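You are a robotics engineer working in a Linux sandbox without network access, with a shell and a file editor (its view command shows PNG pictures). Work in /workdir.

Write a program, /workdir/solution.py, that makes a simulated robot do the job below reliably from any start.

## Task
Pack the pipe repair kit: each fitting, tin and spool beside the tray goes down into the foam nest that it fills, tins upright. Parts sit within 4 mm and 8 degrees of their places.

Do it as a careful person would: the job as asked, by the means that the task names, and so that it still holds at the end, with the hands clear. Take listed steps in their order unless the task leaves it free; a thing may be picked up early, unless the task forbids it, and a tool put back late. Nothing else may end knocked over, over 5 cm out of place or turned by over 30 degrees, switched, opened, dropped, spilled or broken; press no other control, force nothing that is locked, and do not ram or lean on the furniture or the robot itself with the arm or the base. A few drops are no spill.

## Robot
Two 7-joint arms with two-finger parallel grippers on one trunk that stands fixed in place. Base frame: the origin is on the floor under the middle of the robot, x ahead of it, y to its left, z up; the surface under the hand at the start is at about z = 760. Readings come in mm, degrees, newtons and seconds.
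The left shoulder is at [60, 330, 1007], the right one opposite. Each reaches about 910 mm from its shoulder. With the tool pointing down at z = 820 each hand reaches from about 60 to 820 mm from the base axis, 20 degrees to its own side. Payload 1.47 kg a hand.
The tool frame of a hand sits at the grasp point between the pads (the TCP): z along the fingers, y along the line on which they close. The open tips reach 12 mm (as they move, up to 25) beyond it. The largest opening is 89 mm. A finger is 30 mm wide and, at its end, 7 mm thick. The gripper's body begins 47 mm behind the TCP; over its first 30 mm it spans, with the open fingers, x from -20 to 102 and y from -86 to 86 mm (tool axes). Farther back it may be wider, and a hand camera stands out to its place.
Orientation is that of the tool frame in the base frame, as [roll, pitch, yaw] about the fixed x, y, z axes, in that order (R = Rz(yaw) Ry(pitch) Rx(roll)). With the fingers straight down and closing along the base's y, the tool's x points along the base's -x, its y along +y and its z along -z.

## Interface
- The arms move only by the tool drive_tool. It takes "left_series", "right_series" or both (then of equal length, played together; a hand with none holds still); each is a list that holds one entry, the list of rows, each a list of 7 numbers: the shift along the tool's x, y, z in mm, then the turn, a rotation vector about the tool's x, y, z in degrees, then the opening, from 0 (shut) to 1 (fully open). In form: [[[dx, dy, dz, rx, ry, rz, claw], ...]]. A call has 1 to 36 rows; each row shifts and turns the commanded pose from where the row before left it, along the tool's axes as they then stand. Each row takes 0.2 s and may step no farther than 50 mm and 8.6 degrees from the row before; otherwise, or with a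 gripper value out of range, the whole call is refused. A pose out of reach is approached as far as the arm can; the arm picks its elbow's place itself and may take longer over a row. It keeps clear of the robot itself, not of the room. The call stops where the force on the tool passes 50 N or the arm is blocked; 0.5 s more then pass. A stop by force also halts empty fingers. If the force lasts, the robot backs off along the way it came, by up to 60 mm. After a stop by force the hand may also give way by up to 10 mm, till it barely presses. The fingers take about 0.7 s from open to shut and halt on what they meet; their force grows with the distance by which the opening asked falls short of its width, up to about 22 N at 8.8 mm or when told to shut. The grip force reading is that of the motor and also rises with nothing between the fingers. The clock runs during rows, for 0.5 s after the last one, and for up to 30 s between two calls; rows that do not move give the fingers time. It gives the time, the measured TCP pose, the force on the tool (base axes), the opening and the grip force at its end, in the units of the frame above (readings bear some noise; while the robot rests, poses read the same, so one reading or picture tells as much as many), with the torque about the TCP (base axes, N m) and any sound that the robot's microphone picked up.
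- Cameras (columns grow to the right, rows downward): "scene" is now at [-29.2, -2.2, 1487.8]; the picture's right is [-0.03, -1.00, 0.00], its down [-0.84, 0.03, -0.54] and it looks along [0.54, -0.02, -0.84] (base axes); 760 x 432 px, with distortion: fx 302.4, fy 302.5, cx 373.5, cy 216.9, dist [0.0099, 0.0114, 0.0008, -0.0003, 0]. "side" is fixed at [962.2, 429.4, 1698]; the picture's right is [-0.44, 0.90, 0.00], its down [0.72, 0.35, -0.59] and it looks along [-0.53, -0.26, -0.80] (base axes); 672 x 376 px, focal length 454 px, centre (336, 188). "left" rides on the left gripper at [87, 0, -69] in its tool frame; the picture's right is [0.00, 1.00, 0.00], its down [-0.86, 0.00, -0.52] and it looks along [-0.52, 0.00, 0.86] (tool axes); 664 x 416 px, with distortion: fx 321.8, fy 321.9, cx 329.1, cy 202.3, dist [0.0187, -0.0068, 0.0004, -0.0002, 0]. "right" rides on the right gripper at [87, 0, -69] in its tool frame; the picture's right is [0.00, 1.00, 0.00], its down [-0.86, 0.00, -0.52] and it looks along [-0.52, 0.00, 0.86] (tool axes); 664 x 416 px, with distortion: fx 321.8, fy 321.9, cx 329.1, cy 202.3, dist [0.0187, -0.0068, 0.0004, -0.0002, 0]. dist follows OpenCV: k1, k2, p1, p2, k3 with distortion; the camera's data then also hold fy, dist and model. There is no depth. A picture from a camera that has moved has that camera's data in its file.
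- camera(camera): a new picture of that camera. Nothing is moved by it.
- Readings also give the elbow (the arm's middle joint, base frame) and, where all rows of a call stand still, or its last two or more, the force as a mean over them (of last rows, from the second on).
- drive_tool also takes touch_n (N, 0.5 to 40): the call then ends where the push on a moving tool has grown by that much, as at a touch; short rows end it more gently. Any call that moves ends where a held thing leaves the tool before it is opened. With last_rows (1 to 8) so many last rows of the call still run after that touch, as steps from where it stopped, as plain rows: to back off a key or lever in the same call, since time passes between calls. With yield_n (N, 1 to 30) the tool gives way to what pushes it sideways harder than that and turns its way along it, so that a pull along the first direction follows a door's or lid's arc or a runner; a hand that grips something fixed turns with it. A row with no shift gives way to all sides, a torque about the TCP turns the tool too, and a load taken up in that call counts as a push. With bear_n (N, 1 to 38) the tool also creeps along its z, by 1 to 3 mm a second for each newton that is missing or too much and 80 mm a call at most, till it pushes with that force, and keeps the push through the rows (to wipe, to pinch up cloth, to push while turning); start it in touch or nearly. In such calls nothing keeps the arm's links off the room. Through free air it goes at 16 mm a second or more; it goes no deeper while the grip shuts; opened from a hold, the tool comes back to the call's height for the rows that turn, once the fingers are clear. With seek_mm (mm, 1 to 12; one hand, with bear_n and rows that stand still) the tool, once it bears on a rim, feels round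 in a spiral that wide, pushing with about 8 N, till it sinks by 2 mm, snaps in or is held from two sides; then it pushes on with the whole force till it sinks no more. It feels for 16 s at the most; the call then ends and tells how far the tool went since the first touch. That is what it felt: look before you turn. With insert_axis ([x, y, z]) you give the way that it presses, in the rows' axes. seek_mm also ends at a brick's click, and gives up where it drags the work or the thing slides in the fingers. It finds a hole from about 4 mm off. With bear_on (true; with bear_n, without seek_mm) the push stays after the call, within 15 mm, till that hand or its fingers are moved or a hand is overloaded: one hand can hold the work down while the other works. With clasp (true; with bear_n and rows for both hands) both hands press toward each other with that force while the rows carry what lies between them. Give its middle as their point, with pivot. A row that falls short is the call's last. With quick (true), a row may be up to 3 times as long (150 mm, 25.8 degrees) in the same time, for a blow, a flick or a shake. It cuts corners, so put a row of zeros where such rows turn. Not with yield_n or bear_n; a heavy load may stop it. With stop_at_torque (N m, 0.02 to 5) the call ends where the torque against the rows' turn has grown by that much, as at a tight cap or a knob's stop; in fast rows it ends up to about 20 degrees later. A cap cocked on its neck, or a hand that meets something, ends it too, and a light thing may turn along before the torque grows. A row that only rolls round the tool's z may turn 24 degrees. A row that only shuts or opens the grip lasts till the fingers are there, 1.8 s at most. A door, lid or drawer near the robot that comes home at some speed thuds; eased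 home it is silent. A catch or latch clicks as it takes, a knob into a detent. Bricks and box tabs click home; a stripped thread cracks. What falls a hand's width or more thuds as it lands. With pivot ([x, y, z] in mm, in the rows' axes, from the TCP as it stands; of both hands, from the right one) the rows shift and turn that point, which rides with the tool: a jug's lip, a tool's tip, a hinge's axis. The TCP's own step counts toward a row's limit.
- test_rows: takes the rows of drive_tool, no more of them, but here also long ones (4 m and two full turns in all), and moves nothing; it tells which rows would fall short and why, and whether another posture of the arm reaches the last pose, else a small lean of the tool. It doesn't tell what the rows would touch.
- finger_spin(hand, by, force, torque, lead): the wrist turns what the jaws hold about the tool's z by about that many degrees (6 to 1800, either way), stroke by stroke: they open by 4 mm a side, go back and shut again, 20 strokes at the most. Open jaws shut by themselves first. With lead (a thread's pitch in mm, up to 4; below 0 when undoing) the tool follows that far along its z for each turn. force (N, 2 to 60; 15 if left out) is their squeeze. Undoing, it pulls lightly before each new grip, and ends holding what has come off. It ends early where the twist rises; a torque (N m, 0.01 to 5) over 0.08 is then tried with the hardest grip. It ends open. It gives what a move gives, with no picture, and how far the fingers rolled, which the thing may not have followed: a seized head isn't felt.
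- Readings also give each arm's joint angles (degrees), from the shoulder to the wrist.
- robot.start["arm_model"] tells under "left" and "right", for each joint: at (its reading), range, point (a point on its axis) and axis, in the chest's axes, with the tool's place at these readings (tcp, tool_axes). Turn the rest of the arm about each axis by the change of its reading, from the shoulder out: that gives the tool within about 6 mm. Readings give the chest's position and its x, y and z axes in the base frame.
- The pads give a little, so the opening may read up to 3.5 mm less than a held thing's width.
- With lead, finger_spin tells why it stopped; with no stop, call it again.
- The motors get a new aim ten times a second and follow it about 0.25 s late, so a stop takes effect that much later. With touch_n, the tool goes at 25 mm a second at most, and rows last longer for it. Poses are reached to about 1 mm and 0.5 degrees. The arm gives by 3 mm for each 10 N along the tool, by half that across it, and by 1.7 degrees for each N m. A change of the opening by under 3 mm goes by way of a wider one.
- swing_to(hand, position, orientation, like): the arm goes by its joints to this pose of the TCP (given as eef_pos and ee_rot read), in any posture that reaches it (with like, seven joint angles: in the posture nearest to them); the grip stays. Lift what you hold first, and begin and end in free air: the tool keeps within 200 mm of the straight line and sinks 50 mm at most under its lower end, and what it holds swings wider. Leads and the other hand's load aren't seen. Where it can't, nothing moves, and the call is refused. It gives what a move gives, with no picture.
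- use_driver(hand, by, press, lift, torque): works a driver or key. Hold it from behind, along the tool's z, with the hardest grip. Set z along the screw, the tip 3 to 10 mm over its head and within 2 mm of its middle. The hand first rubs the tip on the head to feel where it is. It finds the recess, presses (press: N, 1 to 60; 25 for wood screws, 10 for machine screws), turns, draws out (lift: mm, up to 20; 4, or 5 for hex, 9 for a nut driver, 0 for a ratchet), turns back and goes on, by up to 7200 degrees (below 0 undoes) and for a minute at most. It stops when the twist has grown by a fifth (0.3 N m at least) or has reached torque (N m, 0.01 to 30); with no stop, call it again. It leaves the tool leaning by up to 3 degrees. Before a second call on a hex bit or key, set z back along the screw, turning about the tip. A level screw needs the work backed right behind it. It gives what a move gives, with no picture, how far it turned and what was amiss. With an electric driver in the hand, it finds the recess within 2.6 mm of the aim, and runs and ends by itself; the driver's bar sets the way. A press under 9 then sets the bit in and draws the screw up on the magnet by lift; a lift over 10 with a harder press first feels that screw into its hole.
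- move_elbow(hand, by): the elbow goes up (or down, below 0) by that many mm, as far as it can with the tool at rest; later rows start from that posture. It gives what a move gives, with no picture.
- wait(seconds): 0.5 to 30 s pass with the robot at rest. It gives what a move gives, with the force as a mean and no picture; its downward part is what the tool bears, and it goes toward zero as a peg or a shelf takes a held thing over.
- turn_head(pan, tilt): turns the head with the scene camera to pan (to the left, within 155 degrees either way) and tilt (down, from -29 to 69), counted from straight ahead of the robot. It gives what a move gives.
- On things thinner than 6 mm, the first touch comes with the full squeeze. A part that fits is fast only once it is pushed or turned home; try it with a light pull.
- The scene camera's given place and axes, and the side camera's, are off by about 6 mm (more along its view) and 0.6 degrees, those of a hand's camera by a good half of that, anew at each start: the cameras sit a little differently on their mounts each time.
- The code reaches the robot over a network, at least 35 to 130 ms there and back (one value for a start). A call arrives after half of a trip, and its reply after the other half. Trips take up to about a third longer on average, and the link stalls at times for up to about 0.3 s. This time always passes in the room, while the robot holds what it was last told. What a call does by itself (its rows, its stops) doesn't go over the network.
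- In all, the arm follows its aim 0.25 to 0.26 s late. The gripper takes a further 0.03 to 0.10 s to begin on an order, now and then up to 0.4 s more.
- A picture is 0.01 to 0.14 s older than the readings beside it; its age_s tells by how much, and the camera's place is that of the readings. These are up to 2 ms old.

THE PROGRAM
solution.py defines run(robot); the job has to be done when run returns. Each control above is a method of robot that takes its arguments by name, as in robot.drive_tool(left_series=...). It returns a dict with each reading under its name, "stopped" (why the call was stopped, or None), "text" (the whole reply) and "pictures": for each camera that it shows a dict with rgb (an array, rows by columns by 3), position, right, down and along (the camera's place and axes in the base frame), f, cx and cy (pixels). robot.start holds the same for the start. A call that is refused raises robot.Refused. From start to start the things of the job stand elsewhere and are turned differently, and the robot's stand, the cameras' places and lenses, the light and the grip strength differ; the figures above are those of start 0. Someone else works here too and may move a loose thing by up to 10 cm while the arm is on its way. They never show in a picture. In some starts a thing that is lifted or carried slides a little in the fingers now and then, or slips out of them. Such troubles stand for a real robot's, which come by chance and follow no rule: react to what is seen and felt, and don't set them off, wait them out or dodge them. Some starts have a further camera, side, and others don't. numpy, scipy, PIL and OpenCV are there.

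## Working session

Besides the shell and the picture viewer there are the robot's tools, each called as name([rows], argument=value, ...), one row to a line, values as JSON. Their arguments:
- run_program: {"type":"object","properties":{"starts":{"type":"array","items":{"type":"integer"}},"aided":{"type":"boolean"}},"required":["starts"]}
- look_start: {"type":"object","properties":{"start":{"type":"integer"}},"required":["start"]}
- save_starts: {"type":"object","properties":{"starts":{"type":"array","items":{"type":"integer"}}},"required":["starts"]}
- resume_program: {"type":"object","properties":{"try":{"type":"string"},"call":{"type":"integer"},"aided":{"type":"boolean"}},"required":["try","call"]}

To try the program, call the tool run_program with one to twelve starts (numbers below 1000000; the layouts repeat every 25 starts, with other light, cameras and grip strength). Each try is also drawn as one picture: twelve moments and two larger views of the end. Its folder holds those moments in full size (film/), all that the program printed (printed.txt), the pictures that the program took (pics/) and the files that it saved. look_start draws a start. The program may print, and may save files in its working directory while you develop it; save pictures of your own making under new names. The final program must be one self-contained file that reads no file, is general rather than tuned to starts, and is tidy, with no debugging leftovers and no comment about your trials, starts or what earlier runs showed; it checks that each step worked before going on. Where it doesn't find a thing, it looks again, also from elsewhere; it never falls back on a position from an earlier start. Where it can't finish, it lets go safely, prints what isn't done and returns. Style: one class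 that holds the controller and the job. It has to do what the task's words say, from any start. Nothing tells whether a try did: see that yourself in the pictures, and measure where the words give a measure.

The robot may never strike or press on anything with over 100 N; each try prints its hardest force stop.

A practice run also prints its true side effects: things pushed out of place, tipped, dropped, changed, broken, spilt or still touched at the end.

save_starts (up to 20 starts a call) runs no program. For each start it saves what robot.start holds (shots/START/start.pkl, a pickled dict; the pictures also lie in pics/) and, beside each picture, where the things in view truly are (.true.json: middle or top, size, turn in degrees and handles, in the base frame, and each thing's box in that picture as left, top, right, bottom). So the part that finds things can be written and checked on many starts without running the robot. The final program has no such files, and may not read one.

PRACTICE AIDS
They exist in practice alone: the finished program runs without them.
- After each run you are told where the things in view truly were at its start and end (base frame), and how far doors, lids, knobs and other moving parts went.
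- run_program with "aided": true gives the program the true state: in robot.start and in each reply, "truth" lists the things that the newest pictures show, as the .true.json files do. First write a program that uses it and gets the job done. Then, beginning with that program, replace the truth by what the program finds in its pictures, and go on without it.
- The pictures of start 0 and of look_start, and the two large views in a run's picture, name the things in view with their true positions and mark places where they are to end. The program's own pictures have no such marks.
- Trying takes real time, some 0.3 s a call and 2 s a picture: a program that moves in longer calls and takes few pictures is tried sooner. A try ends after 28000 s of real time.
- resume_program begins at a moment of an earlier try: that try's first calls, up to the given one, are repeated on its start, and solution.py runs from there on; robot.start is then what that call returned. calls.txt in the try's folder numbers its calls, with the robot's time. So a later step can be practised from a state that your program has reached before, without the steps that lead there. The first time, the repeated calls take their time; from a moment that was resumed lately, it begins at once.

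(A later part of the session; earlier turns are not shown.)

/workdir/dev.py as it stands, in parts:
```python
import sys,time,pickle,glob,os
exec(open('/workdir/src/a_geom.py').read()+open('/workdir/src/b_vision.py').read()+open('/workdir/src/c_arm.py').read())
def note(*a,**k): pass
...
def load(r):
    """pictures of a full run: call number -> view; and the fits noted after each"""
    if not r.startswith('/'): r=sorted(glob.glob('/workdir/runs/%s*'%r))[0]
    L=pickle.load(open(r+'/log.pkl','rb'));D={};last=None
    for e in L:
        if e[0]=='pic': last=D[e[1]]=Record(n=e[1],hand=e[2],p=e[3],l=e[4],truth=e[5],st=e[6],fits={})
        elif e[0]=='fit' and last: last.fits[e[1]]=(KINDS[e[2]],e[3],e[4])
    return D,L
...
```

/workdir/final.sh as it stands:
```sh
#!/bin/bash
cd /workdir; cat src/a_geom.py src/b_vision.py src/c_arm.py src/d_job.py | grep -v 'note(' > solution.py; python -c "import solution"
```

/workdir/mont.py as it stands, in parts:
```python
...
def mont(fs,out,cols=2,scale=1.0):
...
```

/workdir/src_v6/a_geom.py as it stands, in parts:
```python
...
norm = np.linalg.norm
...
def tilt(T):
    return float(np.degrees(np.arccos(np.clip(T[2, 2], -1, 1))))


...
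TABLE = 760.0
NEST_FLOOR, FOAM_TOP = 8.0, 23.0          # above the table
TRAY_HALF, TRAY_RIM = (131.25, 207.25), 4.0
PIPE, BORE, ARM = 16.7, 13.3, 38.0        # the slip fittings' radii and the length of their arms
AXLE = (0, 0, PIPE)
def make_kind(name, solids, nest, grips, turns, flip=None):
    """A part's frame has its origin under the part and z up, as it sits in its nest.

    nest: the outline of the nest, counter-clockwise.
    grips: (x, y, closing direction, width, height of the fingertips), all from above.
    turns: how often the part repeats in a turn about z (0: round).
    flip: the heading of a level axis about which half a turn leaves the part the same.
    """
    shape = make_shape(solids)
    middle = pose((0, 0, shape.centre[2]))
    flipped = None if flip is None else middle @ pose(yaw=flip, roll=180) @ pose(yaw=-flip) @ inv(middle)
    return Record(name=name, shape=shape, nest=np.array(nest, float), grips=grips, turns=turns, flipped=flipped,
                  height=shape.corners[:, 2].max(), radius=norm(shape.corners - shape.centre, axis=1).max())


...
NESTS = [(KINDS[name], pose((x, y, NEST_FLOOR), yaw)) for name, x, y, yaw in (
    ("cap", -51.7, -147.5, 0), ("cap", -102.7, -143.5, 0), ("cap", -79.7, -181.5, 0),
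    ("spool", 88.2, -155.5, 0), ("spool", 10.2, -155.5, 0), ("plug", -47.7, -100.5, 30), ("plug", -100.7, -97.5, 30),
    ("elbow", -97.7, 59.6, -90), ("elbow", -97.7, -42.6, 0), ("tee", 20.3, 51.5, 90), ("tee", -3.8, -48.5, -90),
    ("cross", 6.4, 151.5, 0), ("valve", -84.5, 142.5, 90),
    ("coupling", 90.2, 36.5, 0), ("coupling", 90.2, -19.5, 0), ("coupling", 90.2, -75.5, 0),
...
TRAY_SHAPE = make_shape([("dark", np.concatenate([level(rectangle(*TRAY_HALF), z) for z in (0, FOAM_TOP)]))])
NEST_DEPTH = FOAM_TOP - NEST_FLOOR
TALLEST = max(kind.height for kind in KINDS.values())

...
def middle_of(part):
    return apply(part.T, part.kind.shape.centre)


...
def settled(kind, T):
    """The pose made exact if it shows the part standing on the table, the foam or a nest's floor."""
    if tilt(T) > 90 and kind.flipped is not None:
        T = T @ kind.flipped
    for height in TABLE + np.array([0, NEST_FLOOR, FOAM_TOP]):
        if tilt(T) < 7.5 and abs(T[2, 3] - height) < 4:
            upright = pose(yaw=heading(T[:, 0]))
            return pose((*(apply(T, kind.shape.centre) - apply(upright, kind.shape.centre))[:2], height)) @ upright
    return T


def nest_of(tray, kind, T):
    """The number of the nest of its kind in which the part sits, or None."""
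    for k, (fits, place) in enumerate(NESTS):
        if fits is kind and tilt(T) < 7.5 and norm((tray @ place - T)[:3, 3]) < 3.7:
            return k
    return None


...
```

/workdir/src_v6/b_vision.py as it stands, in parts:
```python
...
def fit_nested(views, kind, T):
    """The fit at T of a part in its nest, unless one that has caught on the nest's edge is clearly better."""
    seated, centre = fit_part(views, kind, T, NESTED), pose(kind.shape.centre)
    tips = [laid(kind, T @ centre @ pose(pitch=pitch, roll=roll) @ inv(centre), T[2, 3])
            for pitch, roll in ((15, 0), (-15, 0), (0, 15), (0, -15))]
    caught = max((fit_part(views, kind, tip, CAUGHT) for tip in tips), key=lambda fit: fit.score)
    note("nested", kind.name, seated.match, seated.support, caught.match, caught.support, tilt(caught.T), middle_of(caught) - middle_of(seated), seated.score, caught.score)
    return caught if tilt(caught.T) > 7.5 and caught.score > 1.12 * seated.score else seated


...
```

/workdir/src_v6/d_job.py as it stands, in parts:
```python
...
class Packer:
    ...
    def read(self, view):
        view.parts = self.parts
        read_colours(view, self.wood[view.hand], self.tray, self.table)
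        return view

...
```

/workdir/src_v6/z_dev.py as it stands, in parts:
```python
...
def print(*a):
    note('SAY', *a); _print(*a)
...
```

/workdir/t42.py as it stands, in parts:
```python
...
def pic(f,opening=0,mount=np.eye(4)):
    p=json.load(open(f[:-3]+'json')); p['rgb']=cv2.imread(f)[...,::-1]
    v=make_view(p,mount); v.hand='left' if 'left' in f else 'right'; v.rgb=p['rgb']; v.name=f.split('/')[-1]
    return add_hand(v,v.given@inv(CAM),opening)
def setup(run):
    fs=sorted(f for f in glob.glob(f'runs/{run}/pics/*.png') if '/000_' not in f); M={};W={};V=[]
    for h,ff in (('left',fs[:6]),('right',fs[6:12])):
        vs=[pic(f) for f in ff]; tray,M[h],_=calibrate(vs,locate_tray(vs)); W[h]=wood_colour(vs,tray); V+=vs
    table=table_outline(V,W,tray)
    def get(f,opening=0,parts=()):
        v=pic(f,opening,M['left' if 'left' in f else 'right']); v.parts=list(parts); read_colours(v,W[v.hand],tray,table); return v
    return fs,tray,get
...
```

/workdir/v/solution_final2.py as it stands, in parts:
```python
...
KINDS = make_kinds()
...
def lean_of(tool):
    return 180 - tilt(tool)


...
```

```bash
cd /workdir; grep -n "7\.5\|NEST_DEPTH =" src/a_geom.py src/b_vision.py src/d_job.py | cut -c1-150; python - <<'E'
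p='/workdir/src/a_geom.py'; s=open(p).read()
s=s.replace("NEST_DEPTH = FOAM_TOP - NEST_FLOOR\n","")
s=s.replace("NEST_FLOOR, FOAM_TOP = 8.0, 23.0          # above the table\n","NEST_FLOOR, FOAM_TOP = 8.0, 23.0          # above the table\nNEST_DEPTH = FOAM_TOP - NEST_FLOOR\n")
s=s.replace("""    flip: the heading of a level axis about which half a turn leaves the part the same.
""","""    flip: the heading of a level axis about which half a turn leaves the part the same.
    A part counts as level up to the tilt askew; a small one needs more of it to catch on its nest's edge.
""")
s=s.replace("""                  height=shape.corners[:, 2].max(), radius=norm(shape.corners - shape.centre, axis=1).max())""","""                  height=shape.corners[:, 2].max(), radius=norm(shape.corners - shape.centre, axis=1).max(),
                  askew=max(7.5, np.degrees(NEST_DEPTH / 2 / np.ptp(nest, axis=0).max())))""")
assert s.count("tilt(T) < 7.5")==2
s=s.replace("tilt(T) < 7.5","tilt(T) < kind.askew")
open(p,'w').write(s)
p='/workdir/src/b_vision.py'; s=open(p).read()
s=s.replace("tilt(caught.T) > 7.5 and","tilt(caught.T) > kind.askew and")
open(p,'w').write(s)
E
python t42.py | grep -v nested
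cat > t43.py <<'E'
from t42 import *
R=[]; last=[None]
def nn(tag,*a,**k):
    if tag=='nested': last[0]=a
dev.note=nn
for run in sys.argv[2:]:
    fs,tray,get=setup(run); parts=[Record(kind=kk,T=tray@T,nest=k) for k,(kk,T) in enumerate(NESTS)]
    def test(vs,q,lab):
        t,clear=tray,True
        f=fit_nested(vs,q.kind,q.T); R.append((run,lab,q.nest,f.shown,f.support,nest_of(tray,q.kind,settled(q.kind,f.T))==q.nest,q.kind.askew)+last[0])
    for f in fs[12:-3]:
        j=json.load(open(f[:-3]+'json'))
        if abs(j['position'][2]-994)>4: continue
        tool=pic(f).tool
        for q in parts:
            if lean_of(tool)<3 and norm((middle_of(q)-tool[:3,3])[:2])<12: test([get(f,q.kind.grips[0][3]+7)],q,f.split('/')[-1])
    vs=[get(f,0,parts) for f in fs[-3:]]
    for q in parts: test(vs,q,'final')
pickle.dump(R,open(sys.argv[1],'wb'))
E
L=($(ls runs | grep -E "^0(17|18|27)_")); (OMP_NUM_THREADS=1 python t43.py v/n1.pkl ${L[@]:0:18} & OMP_NUM_THREADS=1 python t43.py v/n2.pkl ${L[@]:18}; wait); python - <<'E'
import pickle,numpy as np
R=pickle.load(open('/workdir/v/n1.pkl','rb'))+pickle.load(open('/workdir/v/n2.pkl','rb'))
print(len(R),'cases;',sum(r[1]=='final' for r in R),'final; alarms:',[(r[0],r[1],r[7],round(r[3],2),round(r[4],2)) for r in R if not r[5] or r[4]<0.5])
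for r in sorted([r for r in R if r[12]>r[6]*0.85 and r[14]>0],key=lambda r:-r[15]/r[14])[:6]: print(r[0],r[1],r[7],'tilt',round(r[12],1),'of',round(r[6],1),'ratio',round(r[15]/r[14],3))
E
```

```text
src/a_geom.py:215:                            ("pale", rod(2, 30, 49.5, 7.5)), ("red", rod(2, 48.5, 56.5, 10)),
src/a_geom.py:229:    ("cap", -51.7, -147.5, 0), ("cap", -102.7, -143.5, 0), ("cap", -79.7, -181.5, 0),
src/a_geom.py:230:    ("spool", 88.2, -155.5, 0), ("spool", 10.2, -155.5, 0), ("plug", -47.7, -100.5, 30), ("plug", -100.7, -97.5, 30),
src/a_geom.py:262:NEST_DEPTH = FOAM_TOP - NEST_FLOOR
src/a_geom.py:297:        if tilt(T) < 7.5 and abs(T[2, 3] - height) < 4:
src/a_geom.py:306:        if fits is kind and tilt(T) < 7.5 and norm((tray @ place - T)[:3, 3]) < 3.7:
src/b_vision.py:414:    return caught if tilt(caught.T) > 7.5 and caught.score > 1.12 * seated.score else seated
['168_left']
   -> [-0.74  0.7   0.69  0.66 -0.99 -0.03] 1
['172_left', '174_left', '176_left']
   -> [-1.16  1.03 -0.03  0.11  0.55 -0.09] 1
   found cap [ -1.07   1.05  -0.04  -0.01   0.02 -66.12] 0.0 0.9538085096206779 3056.393042280698 1
['205_left']
   -> [-0.1  -0.53 -0.26  1.56 -0.3   0.01] 1
['209_left', '211_left', '213_left']
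   -> [-0.22 -0.62  0.51  2.13  0.91 -0.06] 1
   found cap [ 0.02 -1.26 -0.04  0.01  0.02 51.03] 0.0 0.9661356492759516 3052.442454979591 1
['225_right', '228_right', '230_right']
   -> [-0.87  0.31 -0.11 -0.57 -1.16 -0.01] 1
   found cap [ -1.31   0.53  -0.04   0.03   0.01 170.63] 0.0 0.9675643524658064 3307.956740654161 1
1293 cases; 648 final; alarms: []
027_start241 final spool tilt 6.4 of 7.5 ratio 1.044
017_start102 final spool tilt 7.9 of 7.5 ratio 1.038
017_start107 286_left.png elbow tilt 9.0 of 7.5 ratio 1.036
027_start502 final spool tilt 7.4 of 7.5 ratio 1.033
017_start102 final spool tilt 8.2 of 7.5 ratio 1.028
018_start119 final spool tilt 6.6 of 7.5 ratio 1.025
```

```bash
cd /workdir; python - <<'E'
from dev import *
store,views,tray,parts=pickle.load(open('runs/024_start124/seat.pkl','rb'))
T=next(p for p in parts if p.nest==7).T; K=KINDS['elbow']
print([nest_of(tray,K,settled(K,fit_nested(vs,K,T).T)) for vs in [[v] for v in store]+[views]], {k.name:round(k.askew,1) for k in KINDS.values()})
E
./final.sh; diff v/solution_final2.py solution.py; awk 'length>120' solution.py | wc -l; grep -c "note(\|pickle\|open(" solution.py; cp solution.py v/solution_final3.py; rm -rf src_v7; cp -r src src_v7
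```

```text
[None, 7, None, None, None] {'cap': np.float64(14.6), 'spool': 7.5, 'plug': np.float64(11.6), 'elbow': np.float64(7.5), 'tee': 7.5, 'cross': 7.5, 'valve': 7.5, 'coupling': np.float64(12.0), 'primer tin': np.float64(9.7), 'cement tin': np.float64(8.1)}
156a157
> NEST_DEPTH = FOAM_TOP - NEST_FLOOR
168a170
>     A part counts as level up to the tilt askew; a small one needs more of it to catch on its nest's edge.
174c176,177
<                   height=shape.corners[:, 2].max(), radius=norm(shape.corners - shape.centre, axis=1).max())
---
>                   height=shape.corners[:, 2].max(), radius=norm(shape.corners - shape.centre, axis=1).max(),
>                   askew=max(7.5, np.degrees(NEST_DEPTH / 2 / np.ptp(nest, axis=0).max())))
262d264
< NEST_DEPTH = FOAM_TOP - NEST_FLOOR
297c299
<         if tilt(T) < 7.5 and abs(T[2, 3] - height) < 4:
---
>         if tilt(T) < kind.askew and abs(T[2, 3] - height) < 4:
306c308
<         if fits is kind and tilt(T) < 7.5 and norm((tray @ place - T)[:3, 3]) < 3.7:
---
>         if fits is kind and tilt(T) < kind.askew and norm((tray @ place - T)[:3, 3]) < 3.7:
778c780
<     return caught if tilt(caught.T) > 7.5 and caught.score > 1.12 * seated.score else seated
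---
>     return caught if tilt(caught.T) > kind.askew and caught.score > 1.12 * seated.score else seated
0
0
```

run_program(starts=[148,303,308,312,315,319,321,600,604,610,614,622])

```text
start 148: the program ran to its end; ended at 523 s after 293 calls; force stops 0; side effects: none; picture: runs/028_start148/film.png
truly, at the start (base frame, mm): cement tin middle [576.0, -246.0, 796.0], turned -159.0 degrees; primer tin middle [615.0, 497.0, 792.0], turned 38.0 degrees; slip coupling middle [650.0, 301.0, 787.0], turned -13.0 degrees; slip coupling middle [600.0, -336.0, 787.0], turned -165.0 degrees; slip coupling middle [573.0, -138.0, 787.0], turned 158.0 degrees; thread tape spool middle [542.0, 407.0, 771.0], turned -116.0 degrees; thread tape spool middle [345.0, -338.0, 771.0], turned -105.0 degrees; slip cross middle [456.0, -186.0, 777.0], turned 153.0 degrees; slip tee middle [411.0, 397.0, 777.0], turned 7.0 degrees; slip tee middle [502.0, -381.0, 777.0], turned -5.0 degrees; red-handled valve middle [263.0, -214.0, 790.0], turned -101.0 degrees; slip elbow middle [353.0, 481.0, 777.0], turned 74.0 degrees; slip elbow middle [261.0, 434.0, 777.0], turned -158.0 degrees; brass hex plug middle [280.0, 4.0, 775.0], turned 72.0 degrees; brass hex plug middle [281.0, 522.0, 775.0], turned -105.0 degrees; pipe end cap middle [302.0, 329.0, 773.0], turned 78.0 degrees
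truly, at the end (base frame, mm): cement tin middle [561.0, 283.0, 804.0], turned -116.0 degrees; primer tin middle [562.0, 215.0, 800.0], turned 9.0 degrees; slip coupling middle [563.0, 157.0, 795.0], turned -27.0 degrees; slip coupling middle [562.0, 102.0, 795.0], turned -137.0 degrees; slip coupling middle [561.0, 46.0, 795.0], turned 165.0 degrees; thread tape spool middle [560.0, -34.0, 779.0], turned -159.0 degrees; thread tape spool middle [482.0, -36.0, 779.0], turned -60.0 degrees; slip cross middle [477.0, 271.0, 785.0], turned 180.0 degrees; slip tee middle [479.0, 71.0, 785.0], turned -90.0 degrees; slip tee middle [479.0, 172.0, 785.0], turned 90.0 degrees; red-handled valve middle [387.0, 263.0, 798.0], turned -90.0 degrees; slip elbow middle [385.0, 90.0, 785.0], turned 0.0 degrees; slip elbow middle [385.0, 168.0, 785.0], turned -91.0 degrees; brass hex plug middle [371.0, 23.0, 783.0], turned 91.0 degrees; brass hex plug middle [424.0, 20.0, 783.0], turned 150.0 degrees; pipe end cap middle [419.0, -27.0, 781.0], turned 51.0 degrees
all parts are in their nests

start 303: the program ran to its end; ended at 548 s after 297 calls; force stops 0; side effects: none; picture: runs/028_start303/film.png
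truly, at the start (base frame, mm): cement tin middle [461.0, -419.0, 796.0], turned -44.0 degrees; primer tin middle [579.0, 435.0, 792.0], turned -93.0 degrees; slip coupling middle [271.0, 416.0, 787.0], turned 151.0 degrees; slip coupling middle [396.0, -305.0, 787.0], turned -125.0 degrees; slip coupling middle [573.0, -191.0, 787.0], turned -47.0 degrees; thread tape spool middle [465.0, 459.0, 771.0], turned -59.0 degrees; thread tape spool middle [293.0, -381.0, 771.0], turned 51.0 degrees; slip cross middle [596.0, -292.0, 777.0], turned -154.0 degrees; slip tee middle [404.0, 363.0, 777.0], turned 177.0 degrees; slip tee middle [277.0, -147.0, 777.0], turned 98.0 degrees; red-handled valve middle [476.0, -243.0, 790.0], turned 124.0 degrees; slip elbow middle [587.0, 331.0, 777.0], turned -119.0 degrees; slip elbow middle [281.0, 343.0, 777.0], turned 5.0 degrees; brass hex plug middle [278.0, 271.0, 775.0], turned -61.0 degrees; brass hex plug middle [654.0, 448.0, 775.0], turned -111.0 degrees; pipe end cap middle [294.0, 118.0, 773.0], turned 36.0 degrees
truly, at the end (base frame, mm): cement tin middle [563.0, 232.0, 804.0], turned 18.0 degrees; primer tin middle [561.0, 166.0, 800.0], turned -115.0 degrees; slip coupling middle [562.0, 106.0, 795.0], turned 105.0 degrees; slip coupling middle [562.0, 50.0, 795.0], turned -85.0 degrees; slip coupling middle [563.0, -5.0, 795.0], turned -27.0 degrees; thread tape spool middle [560.0, -84.0, 779.0], turned -121.0 degrees; thread tape spool middle [482.0, -85.0, 779.0], turned 92.0 degrees; slip cross middle [478.0, 221.0, 785.0], turned -90.0 degrees; slip tee middle [479.0, 23.0, 785.0], turned -90.0 degrees; slip tee middle [479.0, 123.0, 785.0], turned 90.0 degrees; red-handled valve middle [388.0,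 212.0, 798.0], turned -90.0 degrees; slip elbow middle [383.0, 38.0, 785.0], turned 0.0 degrees; slip elbow middle [384.0, 120.0, 785.0], turned -91.0 degrees; brass hex plug middle [371.0, -27.0, 783.0], turned -92.0 degrees; brass hex plug middle [424.0, -29.0, 783.0], turned -150.0 degrees; pipe end cap middle [392.0, -111.0, 781.0], turned 24.0 degrees
all parts are in their nests

start 308: the program ran to its end; ended at 546 s after 304 calls; force stops 0; side effects: none; picture: runs/028_start308/film.png
truly, at the start (base frame, mm): cement tin middle [637.0, -364.0, 796.0], turned -157.0 degrees; primer tin middle [564.0, 349.0, 792.0], turned 77.0 degrees; slip coupling middle [478.0, 357.0, 787.0], turned 168.0 degrees; slip coupling middle [314.0, -189.0, 787.0], turned 35.0 degrees; slip coupling middle [643.0, -61.0, 787.0], turned 100.0 degrees; thread tape spool middle [667.0, 435.0, 771.0], turned -49.0 degrees; thread tape spool middle [538.0, -421.0, 771.0], turned 126.0 degrees; slip cross middle [527.0, -223.0, 777.0], turned -48.0 degrees; slip tee middle [453.0, 460.0, 777.0], turned 170.0 degrees; slip tee middle [364.0, -271.0, 777.0], turned -97.0 degrees; red-handled valve middle [278.0, -289.0, 790.0], turned -116.0 degrees; slip elbow middle [665.0, 139.0, 777.0], turned 21.0 degrees; slip elbow middle [286.0, 50.0, 777.0], turned -27.0 degrees; brass hex plug middle [269.0, 168.0, 775.0], turned -172.0 degrees; brass hex plug middle [652.0, 248.0, 775.0], turned 100.0 degrees; pipe end cap middle [279.0, -27.0, 773.0], turned 30.0 degrees
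truly, at the end (base frame, mm): cement tin middle [562.0, 233.0, 804.0], turned -84.0 degrees; primer tin middle [561.0, 164.0, 800.0], turned 59.0 degrees; slip coupling middle [562.0, 107.0, 795.0], turned 138.0 degrees; slip coupling middle [562.0, -6.0, 795.0], turned 77.0 degrees; slip coupling middle [561.0, 51.0, 795.0], turned 120.0 degrees; thread tape spool middle [559.0, -87.0, 779.0], turned -81.0 degrees; thread tape spool middle [481.0, -87.0, 779.0], turned 169.0 degrees; slip cross middle [477.0, 222.0, 785.0], turned 0.0 degrees; slip tee middle [480.0, 122.0, 785.0], turned 90.0 degrees; slip tee middle [479.0, 21.0, 785.0], turned -89.0 degrees; red-handled valve middle [388.0, 213.0, 798.0], turned -90.0 degrees; slip elbow middle [383.0, 119.0, 785.0], turned -91.0 degrees; slip elbow middle [385.0, 40.0, 785.0], turned 0.0 degrees; brass hex plug middle [370.0, -26.0, 783.0], turned 149.0 degrees; brass hex plug middle [424.0, -31.0, 783.0], turned 91.0 degrees; pipe end cap middle [369.0, -72.0, 781.0], turned 18.0 degrees
the fingers did not close on the spool
all parts are in their nests

start 312: the program ran to its end; ended at 689 s after 384 calls; force stops 0; side effects: none; picture: runs/028_start312/film.png
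truly, at the start (base frame, mm): cement tin middle [613.0, -283.0, 796.0], turned 158.0 degrees; primer tin middle [612.0, 482.0, 792.0], turned -37.0 degrees; slip coupling middle [642.0, 147.0, 787.0], turned -80.0 degrees; slip coupling middle [501.0, -325.0, 787.0], turned -4.0 degrees; slip coupling middle [666.0, 20.0, 787.0], turned 150.0 degrees; thread tape spool middle [523.0, 416.0, 771.0], turned 18.0 degrees; thread tape spool middle [391.0, -295.0, 771.0], turned 83.0 degrees; slip cross middle [495.0, -227.0, 777.0], turned -64.0 degrees; slip tee middle [674.0, 281.0, 777.0], turned -101.0 degrees; slip tee middle [296.0, -306.0, 777.0], turned 149.0 degrees; red-handled valve middle [323.0, -179.0, 790.0], turned 174.0 degrees; slip elbow middle [434.0, 339.0, 777.0], turned 93.0 degrees; slip elbow middle [274.0, 384.0, 777.0], turned -152.0 degrees; brass hex plug middle [355.0, 373.0, 775.0], turned 132.0 degrees; brass hex plug middle [623.0, 412.0, 775.0], turned 149.0 degrees; pipe end cap middle [296.0, 88.0, 773.0], turned -67.0 degrees
truly, at the end (base frame, mm): cement tin middle [561.0, 234.0, 804.0], turned -119.0 degrees; primer tin middle [562.0, 166.0, 800.0], turned -65.0 degrees; slip coupling middle [561.0, 108.0, 795.0], turned -87.0 degrees; slip coupling middle [562.0, -5.0, 795.0], turned 25.0 degrees; slip coupling middle [562.0, 52.0, 795.0], turned 149.0 degrees; thread tape spool middle [560.0, -85.0, 779.0], turned -26.0 degrees; thread tape spool middle [482.0, -85.0, 779.0], turned 113.0 degrees; slip cross middle [478.0, 223.0, 785.0], turned -90.0 degrees; slip tee middle [480.0, 123.0, 785.0], turned 90.0 degrees; slip tee middle [479.0, 23.0, 785.0], turned -90.0 degrees; red-handled valve middle [387.0, 213.0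, 798.0], turned -90.0 degrees; slip elbow middle [385.0, 39.0, 785.0], turned 0.0 degrees; slip elbow middle [384.0, 119.0, 785.0], turned -90.0 degrees; brass hex plug middle [369.0, -27.0, 783.0], turned 91.0 degrees; brass hex plug middle [423.0, -31.0, 783.0], turned 90.0 degrees; pipe end cap middle [391.0, -111.0, 781.0], turned -79.0 degrees
the fingers did not close on the cross
the plug does not go down
stopped in row 11 (left hand): the held thing left the tool; the commanded pose is now the measured one
all parts are in their nests

start 315: the program ran to its end; ended at 529 s after 297 calls; force stops 0; side effects: none; picture: runs/028_start315/film.png
truly, at the start (base frame, mm): cement tin middle [590.0, -281.0, 796.0], turned 52.0 degrees; primer tin middle [648.0, 446.0, 792.0], turned 137.0 degrees; slip coupling middle [644.0, 79.0, 787.0], turned -22.0 degrees; slip coupling middle [654.0, -54.0, 787.0], turned 38.0 degrees; slip coupling middle [298.0, -316.0, 787.0], turned 166.0 degrees; thread tape spool middle [566.0, 444.0, 771.0], turned 13.0 degrees; thread tape spool middle [462.0, -305.0, 771.0], turned 178.0 degrees; slip cross middle [491.0, -210.0, 777.0], turned -78.0 degrees; slip tee middle [364.0, 336.0, 777.0], turned -152.0 degrees; slip tee middle [388.0, -209.0, 777.0], turned -169.0 degrees; red-handled valve middle [564.0, -383.0, 790.0], turned -144.0 degrees; slip elbow middle [654.0, 194.0, 777.0], turned 65.0 degrees; slip elbow middle [391.0, 461.0, 777.0], turned -101.0 degrees; brass hex plug middle [277.0, -41.0, 775.0], turned 59.0 degrees; brass hex plug middle [487.0, 363.0, 775.0], turned -14.0 degrees; pipe end cap middle [276.0, 17.0, 773.0], turned 138.0 degrees
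truly, at the end (base frame, mm): cement tin middle [562.0, 234.0, 804.0], turned 101.0 degrees; primer tin middle [561.0, 165.0, 800.0], turned 108.0 degrees; slip coupling middle [561.0, 106.0, 795.0], turned -18.0 degrees; slip coupling middle [562.0, 51.0, 795.0], turned 49.0 degrees; slip coupling middle [561.0, -6.0, 795.0], turned -150.0 degrees; thread tape spool middle [560.0, -86.0, 779.0], turned -48.0 degrees; thread tape spool middle [482.0, -86.0, 779.0], turned -150.0 degrees; slip cross middle [478.0, 222.0, 785.0], turned 0.0 degrees; slip tee middle [479.0, 122.0, 785.0], turned 90.0 degrees; slip tee middle [479.0, 23.0, 785.0], turned -90.0 degrees; red-handled valve middle [386.0, 213.0, 798.0], turned -90.0 degrees; slip elbow middle [385.0, 39.0, 785.0], turned 0.0 degrees; slip elbow middle [385.0, 120.0, 785.0], turned -89.0 degrees; brass hex plug middle [371.0, -28.0, 783.0], turned 31.0 degrees; brass hex plug middle [424.0, -30.0, 783.0], turned -90.0 degrees; pipe end cap middle [369.0, -73.0, 781.0], turned 117.0 degrees
all parts are in their nests

start 319: the program ran to its end; ended at 564 s after 309 calls; force stops 0; side effects: none; picture: runs/028_start319/film.png
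truly, at the start (base frame, mm): cement tin middle [587.0, -382.0, 796.0], turned -123.0 degrees; primer tin middle [590.0, 349.0, 792.0], turned 84.0 degrees; slip coupling middle [549.0, 421.0, 787.0], turned 29.0 degrees; slip coupling middle [470.0, -349.0, 787.0], turned 127.0 degrees; slip coupling middle [554.0, -296.0, 787.0], turned 152.0 degrees; thread tape spool middle [496.0, 330.0, 771.0], turned -92.0 degrees; thread tape spool middle [397.0, -205.0, 771.0], turned -163.0 degrees; slip cross middle [561.0, -204.0, 777.0], turned -7.0 degrees; slip tee middle [388.0, 364.0, 777.0], turned -127.0 degrees; slip tee middle [665.0, -156.0, 777.0], turned 150.0 degrees; red-handled valve middle [342.0, -328.0, 790.0], turned -85.0 degrees; slip elbow middle [296.0, 417.0, 777.0], turned 98.0 degrees; slip elbow middle [272.0, 277.0, 777.0], turned 42.0 degrees; brass hex plug middle [364.0, 458.0, 775.0], turned -78.0 degrees; brass hex plug middle [272.0, 201.0, 775.0], turned 111.0 degrees; pipe end cap middle [285.0, 19.0, 773.0], turned -171.0 degrees
truly, at the end (base frame, mm): cement tin middle [562.0, 233.0, 804.0], turned -51.0 degrees; primer tin middle [562.0, 165.0, 800.0], turned 73.0 degrees; slip coupling middle [562.0, 106.0, 795.0], turned 9.0 degrees; slip coupling middle [562.0, 51.0, 795.0], turned 162.0 degrees; slip coupling middle [562.0, -5.0, 795.0], turned -171.0 degrees; thread tape spool middle [560.0, -84.0, 779.0], turned -133.0 degrees; thread tape spool middle [482.0, -86.0, 779.0], turned -146.0 degrees; slip cross middle [477.0, 221.0, 785.0], turned 0.0 degrees; slip tee middle [479.0, 121.0, 785.0], turned 90.0 degrees; slip tee middle [479.0, 23.0, 785.0], turned -90.0 degrees; red-handled valve middle [387.0, 213.0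, 798.0], turned -90.0 degrees; slip elbow middle [384.0, 119.0, 785.0], turned -90.0 degrees; slip elbow middle [384.0, 39.0, 785.0], turned -1.0 degrees; brass hex plug middle [424.0, -31.0, 783.0], turned -151.0 degrees; brass hex plug middle [370.0, -26.0, 783.0], turned 90.0 degrees; pipe end cap middle [368.0, -73.0, 781.0], turned 175.0 degrees
the fingers did not close on the plug
all parts are in their nests

start 321: the program ran to its end; ended at 549 s after 309 calls; force stops 0; side effects: none; picture: runs/028_start321/film.png
truly, at the start (base frame, mm): cement tin middle [578.0, -416.0, 796.0], turned 87.0 degrees; primer tin middle [625.0, 408.0, 792.0], turned -60.0 degrees; slip coupling middle [648.0, 151.0, 787.0], turned -56.0 degrees; slip coupling middle [514.0, -494.0, 787.0], turned 138.0 degrees; slip coupling middle [523.0, -244.0, 787.0], turned 11.0 degrees; thread tape spool middle [515.0, 324.0, 771.0], turned 70.0 degrees; thread tape spool middle [457.0, -348.0, 771.0], turned -91.0 degrees; slip cross middle [393.0, -258.0, 777.0], turned 169.0 degrees; slip tee middle [421.0, 344.0, 777.0], turned 178.0 degrees; slip tee middle [392.0, -483.0, 777.0], turned -123.0 degrees; red-handled valve middle [286.0, -233.0, 790.0], turned 115.0 degrees; slip elbow middle [629.0, 276.0, 777.0], turned -11.0 degrees; slip elbow middle [254.0, 313.0, 777.0], turned 133.0 degrees; brass hex plug middle [265.0, 218.0, 775.0], turned -123.0 degrees; brass hex plug middle [327.0, 292.0, 775.0], turned -171.0 degrees; pipe end cap middle [360.0, 405.0, 773.0], turned -102.0 degrees
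truly, at the end (base frame, mm): cement tin middle [560.0, 183.0, 804.0], turned 173.0 degrees; primer tin middle [561.0, 116.0, 800.0], turned -91.0 degrees; slip coupling middle [562.0, 56.0, 795.0], turned -61.0 degrees; slip coupling middle [562.0, 1.0, 795.0], turned -177.0 degrees; slip coupling middle [562.0, -55.0, 795.0], turned 38.0 degrees; thread tape spool middle [559.0, -137.0, 779.0], turned 17.0 degrees; thread tape spool middle [483.0, -136.0, 779.0], turned -65.0 degrees; slip cross middle [478.0, 171.0, 785.0], turned -180.0 degrees; slip tee middle [479.0, 71.0, 785.0], turned 90.0 degrees; slip tee middle [479.0, -29.0, 785.0], turned -90.0 degrees; red-handled valve middle [387.0, 164.0, 798.0], turned 90.0 degrees; slip elbow middle [384.0, -10.0, 785.0], turned -1.0 degrees; slip elbow middle [384.0, 69.0, 785.0], turned -89.0 degrees; brass hex plug middle [370.0, -76.0, 783.0], turned -147.0 degrees; brass hex plug middle [424.0, -80.0, 783.0], turned 149.0 degrees; pipe end cap middle [392.0, -162.0, 781.0], turned -167.0 degrees
the fingers did not close on the spool
all parts are in their nests

start 600: the program ran to its end; ended at 565 s after 309 calls; force stops 0; side effects: none; picture: runs/028_start600/film.png
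truly, at the start (base frame, mm): cement tin middle [563.0, -366.0, 796.0], turned 40.0 degrees; primer tin middle [666.0, 359.0, 792.0], turned -134.0 degrees; slip coupling middle [579.0, 471.0, 787.0], turned 3.0 degrees; slip coupling middle [453.0, -266.0, 787.0], turned 129.0 degrees; slip coupling middle [656.0, -42.0, 787.0], turned -96.0 degrees; thread tape spool middle [488.0, 486.0, 771.0], turned 110.0 degrees; thread tape spool middle [339.0, -420.0, 771.0], turned -59.0 degrees; slip cross middle [629.0, -240.0, 777.0], turned 16.0 degrees; slip tee middle [476.0, 374.0, 777.0], turned 88.0 degrees; slip tee middle [314.0, -194.0, 777.0], turned 87.0 degrees; red-handled valve middle [269.0, -100.0, 790.0], turned 174.0 degrees; slip elbow middle [661.0, 141.0, 777.0], turned -128.0 degrees; slip elbow middle [286.0, 298.0, 777.0], turned -49.0 degrees; brass hex plug middle [300.0, 10.0, 775.0], turned -26.0 degrees; brass hex plug middle [337.0, 411.0, 775.0], turned -165.0 degrees; pipe end cap middle [579.0, 342.0, 773.0], turned 170.0 degrees
truly, at the end (base frame, mm): cement tin middle [562.0, 232.0, 804.0], turned 108.0 degrees; primer tin middle [561.0, 165.0, 800.0], turned -156.0 degrees; slip coupling middle [562.0, 108.0, 795.0], turned -34.0 degrees; slip coupling middle [563.0, 51.0, 795.0], turned 153.0 degrees; slip coupling middle [562.0, -5.0, 795.0], turned -94.0 degrees; thread tape spool middle [560.0, -86.0, 779.0], turned 54.0 degrees; thread tape spool middle [482.0, -85.0, 779.0], turned -15.0 degrees; slip cross middle [478.0, 222.0, 785.0], turned 90.0 degrees; slip tee middle [479.0, 22.0, 785.0], turned -90.0 degrees; slip tee middle [479.0, 122.0, 785.0], turned 90.0 degrees; red-handled valve middle [387.0, 213.0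, 798.0], turned -90.0 degrees; slip elbow middle [385.0, 39.0, 785.0], turned 0.0 degrees; slip elbow middle [385.0, 120.0, 785.0], turned -90.0 degrees; brass hex plug middle [371.0, -28.0, 783.0], turned -30.0 degrees; brass hex plug middle [422.0, -30.0, 783.0], turned 151.0 degrees; pipe end cap middle [418.0, -77.0, 781.0], turned 136.0 degrees
the fingers did not close on the plug
all parts are in their nests

start 604: the program ran to its end; ended at 521 s after 294 calls; force stops 0; side effects: none; picture: runs/028_start604/film.png
truly, at the start (base frame, mm): cement tin middle [634.0, -153.0, 796.0], turned -9.0 degrees; primer tin middle [642.0, 403.0, 792.0], turned -106.0 degrees; slip coupling middle [651.0, 307.0, 787.0], turned -98.0 degrees; slip coupling middle [640.0, 94.0, 787.0], turned -6.0 degrees; slip coupling middle [413.0, -369.0, 787.0], turned 4.0 degrees; thread tape spool middle [502.0, 497.0, 771.0], turned 3.0 degrees; thread tape spool middle [343.0, -318.0, 771.0], turned 69.0 degrees; slip cross middle [496.0, -211.0, 777.0], turned -121.0 degrees; slip tee middle [372.0, 407.0, 777.0], turned 174.0 degrees; slip tee middle [343.0, -214.0, 777.0], turned 176.0 degrees; red-handled valve middle [279.0, -110.0, 790.0], turned -111.0 degrees; slip elbow middle [506.0, 413.0, 777.0], turned 90.0 degrees; slip elbow middle [280.0, 310.0, 777.0], turned -93.0 degrees; brass hex plug middle [266.0, 185.0, 775.0], turned 56.0 degrees; brass hex plug middle [411.0, 487.0, 775.0], turned -176.0 degrees; pipe end cap middle [328.0, 519.0, 773.0], turned -159.0 degrees
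truly, at the end (base frame, mm): cement tin middle [560.0, 282.0, 804.0], turned 49.0 degrees; primer tin middle [562.0, 215.0, 800.0], turned -133.0 degrees; slip coupling middle [562.0, 156.0, 795.0], turned -116.0 degrees; slip coupling middle [561.0, 100.0, 795.0], turned -12.0 degrees; slip coupling middle [562.0, 46.0, 795.0], turned 55.0 degrees; thread tape spool middle [560.0, -35.0, 779.0], turned -60.0 degrees; thread tape spool middle [482.0, -36.0, 779.0], turned 95.0 degrees; slip cross middle [478.0, 271.0, 785.0], turned -90.0 degrees; slip tee middle [479.0, 171.0, 785.0], turned 90.0 degrees; slip tee middle [479.0, 73.0, 785.0], turned -90.0 degrees; red-handled valve middle [387.0, 263.0, 798.0], turned -90.0 degrees; slip elbow middle [384.0, 90.0, 785.0], turned 0.0 degrees; slip elbow middle [384.0, 168.0, 785.0], turned -91.0 degrees; brass hex plug middle [424.0, 20.0, 783.0], turned 31.0 degrees; brass hex plug middle [371.0, 23.0, 783.0], turned 90.0 degrees; pipe end cap middle [419.0, -27.0, 781.0], turned 138.0 degrees
all parts are in their nests

start 610: the program ran to its end; ended at 501 s after 291 calls; force stops 0; side effects: none; picture: runs/028_start610/film.png
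truly, at the start (base frame, mm): cement tin middle [656.0, -406.0, 796.0], turned -112.0 degrees; primer tin middle [543.0, 461.0, 792.0], turned 39.0 degrees; slip coupling middle [661.0, 70.0, 787.0], turned 8.0 degrees; slip coupling middle [634.0, -171.0, 787.0], turned 174.0 degrees; slip coupling middle [388.0, -254.0, 787.0], turned 32.0 degrees; thread tape spool middle [332.0, 438.0, 771.0], turned -138.0 degrees; thread tape spool middle [405.0, -448.0, 771.0], turned -140.0 degrees; slip cross middle [477.0, -213.0, 777.0], turned -83.0 degrees; slip tee middle [551.0, 354.0, 777.0], turned 30.0 degrees; slip tee middle [517.0, -391.0, 777.0], turned 150.0 degrees; red-handled valve middle [305.0, -228.0, 790.0], turned -44.0 degrees; slip elbow middle [657.0, 382.0, 777.0], turned -147.0 degrees; slip elbow middle [278.0, 312.0, 777.0], turned 96.0 degrees; brass hex plug middle [364.0, 337.0, 775.0], turned 23.0 degrees; brass hex plug middle [624.0, 480.0, 775.0], turned 177.0 degrees; pipe end cap middle [288.0, 162.0, 773.0], turned -42.0 degrees
truly, at the end (base frame, mm): cement tin middle [561.0, 232.0, 804.0], turned -54.0 degrees; primer tin middle [562.0, 167.0, 800.0], turned -2.0 degrees; slip coupling middle [561.0, 107.0, 795.0], turned 3.0 degrees; slip coupling middle [562.0, 52.0, 795.0], turned -159.0 degrees; slip coupling middle [561.0, -6.0, 795.0], turned 58.0 degrees; thread tape spool middle [560.0, -85.0, 779.0], turned 166.0 degrees; thread tape spool middle [481.0, -85.0, 779.0], turned -89.0 degrees; slip cross middle [477.0, 223.0, 785.0], turned 1.0 degrees; slip tee middle [479.0, 123.0, 785.0], turned 90.0 degrees; slip tee middle [479.0, 22.0, 785.0], turned -90.0 degrees; red-handled valve middle [388.0, 212.0, 798.0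], turned -90.0 degrees; slip elbow middle [384.0, 119.0, 785.0], turned -91.0 degrees; slip elbow middle [384.0, 38.0, 785.0], turned 0.0 degrees; brass hex plug middle [371.0, -27.0, 783.0], turned -29.0 degrees; brass hex plug middle [424.0, -31.0, 783.0], turned 90.0 degrees; pipe end cap middle [368.0, -73.0, 781.0], turned -70.0 degrees
all parts are in their nests

start 614: the program ran to its end; ended at 536 s after 296 calls; force stops 0; side effects: none; picture: runs/028_start614/film.png
truly, at the start (base frame, mm): cement tin middle [668.0, -407.0, 796.0], turned 30.0 degrees; primer tin middle [535.0, 315.0, 792.0], turned -72.0 degrees; slip coupling middle [456.0, 275.0, 787.0], turned -60.0 degrees; slip coupling middle [660.0, 6.0, 787.0], turned -42.0 degrees; slip coupling middle [637.0, -230.0, 787.0], turned 3.0 degrees; thread tape spool middle [448.0, 392.0, 771.0], turned 45.0 degrees; thread tape spool middle [436.0, -403.0, 771.0], turned -100.0 degrees; slip cross middle [495.0, -282.0, 777.0], turned -94.0 degrees; slip tee middle [275.0, 99.0, 777.0], turned -65.0 degrees; slip tee middle [331.0, -474.0, 777.0], turned -176.0 degrees; red-handled valve middle [260.0, -109.0, 790.0], turned -60.0 degrees; slip elbow middle [658.0, 157.0, 777.0], turned 93.0 degrees; slip elbow middle [266.0, 387.0, 777.0], turned 38.0 degrees; brass hex plug middle [350.0, 299.0, 775.0], turned 85.0 degrees; brass hex plug middle [276.0, 206.0, 775.0], turned 33.0 degrees; pipe end cap middle [347.0, 364.0, 773.0], turned 35.0 degrees
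truly, at the end (base frame, mm): cement tin middle [561.0, 183.0, 804.0], turned 103.0 degrees; primer tin middle [561.0, 114.0, 800.0], turned -78.0 degrees; slip coupling middle [562.0, 57.0, 795.0], turned -81.0 degrees; slip coupling middle [562.0, -55.0, 795.0], turned -47.0 degrees; slip coupling middle [562.0, 1.0, 795.0], turned 27.0 degrees; thread tape spool middle [560.0, -134.0, 779.0], turned 0.0 degrees; thread tape spool middle [482.0, -135.0, 779.0], turned -59.0 degrees; slip cross middle [477.0, 172.0, 785.0], turned -90.0 degrees; slip tee middle [479.0, -27.0, 785.0], turned -90.0 degrees; slip tee middle [480.0, 73.0, 785.0], turned 90.0 degrees; red-handled valve middle [386.0, 164.0, 798.0], turned -90.0 degrees; slip elbow middle [384.0, -11.0, 785.0], turned -1.0 degrees; slip elbow middle [384.0, 69.0, 785.0], turned -88.0 degrees; brass hex plug middle [424.0, -79.0, 783.0], turned 89.0 degrees; brass hex plug middle [371.0, -77.0, 783.0], turned 29.0 degrees; pipe end cap middle [419.0, -127.0, 781.0], turned -31.0 degrees
all parts are in their nests

start 622: the program ran to its end; ended at 529 s after 305 calls; force stops 0; side effects: none; picture: runs/028_start622/film.png
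truly, at the start (base frame, mm): cement tin middle [615.0, -391.0, 796.0], turned 93.0 degrees; primer tin middle [648.0, 280.0, 792.0], turned 82.0 degrees; slip coupling middle [554.0, 303.0, 787.0], turned 113.0 degrees; slip coupling middle [663.0, -203.0, 787.0], turned -143.0 degrees; slip coupling middle [594.0, -239.0, 787.0], turned 107.0 degrees; thread tape spool middle [472.0, 380.0, 771.0], turned 6.0 degrees; thread tape spool middle [394.0, -368.0, 771.0], turned -66.0 degrees; slip cross middle [501.0, -302.0, 777.0], turned -71.0 degrees; slip tee middle [374.0, 328.0, 777.0], turned 61.0 degrees; slip tee middle [375.0, -248.0, 777.0], turned -31.0 degrees; red-handled valve middle [267.0, -248.0, 790.0], turned 106.0 degrees; slip elbow middle [654.0, 139.0, 777.0], turned 6.0 degrees; slip elbow middle [307.0, 420.0, 777.0], turned -2.0 degrees; brass hex plug middle [279.0, -5.0, 775.0], turned 88.0 degrees; brass hex plug middle [554.0, 364.0, 775.0], turned -153.0 degrees; pipe end cap middle [281.0, 180.0, 773.0], turned 148.0 degrees
truly, at the end (base frame, mm): cement tin middle [561.0, 183.0, 804.0], turned 157.0 degrees; primer tin middle [561.0, 117.0, 800.0], turned 59.0 degrees; slip coupling middle [562.0, 56.0, 795.0], turned 80.0 degrees; slip coupling middle [562.0, -55.0, 795.0], turned -121.0 degrees; slip coupling middle [562.0, 1.0, 795.0], turned 132.0 degrees; thread tape spool middle [560.0, -135.0, 779.0], turned -53.0 degrees; thread tape spool middle [482.0, -136.0, 779.0], turned -40.0 degrees; slip cross middle [476.0, 172.0, 785.0], turned 0.0 degrees; slip tee middle [479.0, 73.0, 785.0], turned 90.0 degrees; slip tee middle [479.0, -27.0, 785.0], turned -90.0 degrees; red-handled valve middle [387.0, 162.0, 798.0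], turned 90.0 degrees; slip elbow middle [385.0, -11.0, 785.0], turned 0.0 degrees; slip elbow middle [385.0, 68.0, 785.0], turned -90.0 degrees; brass hex plug middle [370.0, -76.0, 783.0], turned 90.0 degrees; brass hex plug middle [424.0, -79.0, 783.0], turned 149.0 degrees; pipe end cap middle [419.0, -127.0, 781.0], turned 113.0 degrees
the fingers met something beside the cross
all parts are in their nests
```

```bash
cd /workdir && cmp solution.py v/solution_final3.py && echo same && cat mont.py && ls runs | grep 028 && wc -l solution.py
```

```text
same
import cv2,sys,numpy as np
def mont(fs,out,cols=2,scale=1.0):
    ims=[]
    for f in fs:
        im=cv2.imread(f) if isinstance(f,str) else f.copy()
        if scale!=1: im=cv2.resize(im,None,fx=scale,fy=scale,interpolation=cv2.INTER_AREA if scale<1 else cv2.INTER_CUBIC)
        if isinstance(f,str): cv2.putText(im,f.split('/')[-1],(5,15),0,.5,(255,0,255),1)
        ims.append(im)
    H=max(i.shape[0] for i in ims);W=max(i.shape[1] for i in ims)
    ims=[np.pad(i,((0,H-i.shape[0]),(0,W-i.shape[1]),(0,0))) for i in ims]
    while len(ims)%cols: ims.append(np.zeros_like(ims[0]))
    cv2.imwrite(out,np.vstack([np.hstack(ims[i:i+cols]) for i in range(0,len(ims),cols)]))
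if __name__=='__main__':
    mont(sys.argv[3:],'/workdir/v/a.png',int(sys.argv[1]),float(sys.argv[2]))
028_start148
028_start303
028_start308
028_start312
028_start315
028_start319
028_start321
028_start600
028_start604
028_start610
028_start614
028_start622
1619 solution.py
```

```bash
cd /workdir && python3 -c "
from mont import mont
import glob,cv2
S=[148,303,308,312,315,319,321,600,604,610,614,622]
for k in range(2):
    ims=[]
    for s in S[6*k:6*k+6]:
        f=sorted(glob.glob(f'runs/028_start{s}/pics/*.png'))[-2]
        print(f)
        im=cv2.imread(f)[:330,40:640].copy()
        cv2.putText(im,str(s),(5,20),0,.7,(255,0,255),2)
        ims.append(im)
    mont(ims,f'v/e{k+1}.png',2,1.2)
"; ls runs/028_start312; cat runs/028_start312/printed.txt
```

```text
runs/028_start148/pics/333_left.png
runs/028_start303/pics/336_left.png
runs/028_start308/pics/343_left.png
runs/028_start312/pics/427_left.png
runs/028_start315/pics/336_left.png
runs/028_start319/pics/348_left.png
runs/028_start321/pics/349_left.png
runs/028_start600/pics/348_left.png
runs/028_start604/pics/331_left.png
runs/028_start610/pics/328_left.png
runs/028_start614/pics/335_left.png
runs/028_start622/pics/344_left.png
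calls.txt
film
film.png
pics
printed.txt
solution.py
the fingers did not close on the cross
the plug does not go down
stopped in row 11 (left hand): the held thing left the tool; the commanded pose is now the measured one
all parts are in their nests
```

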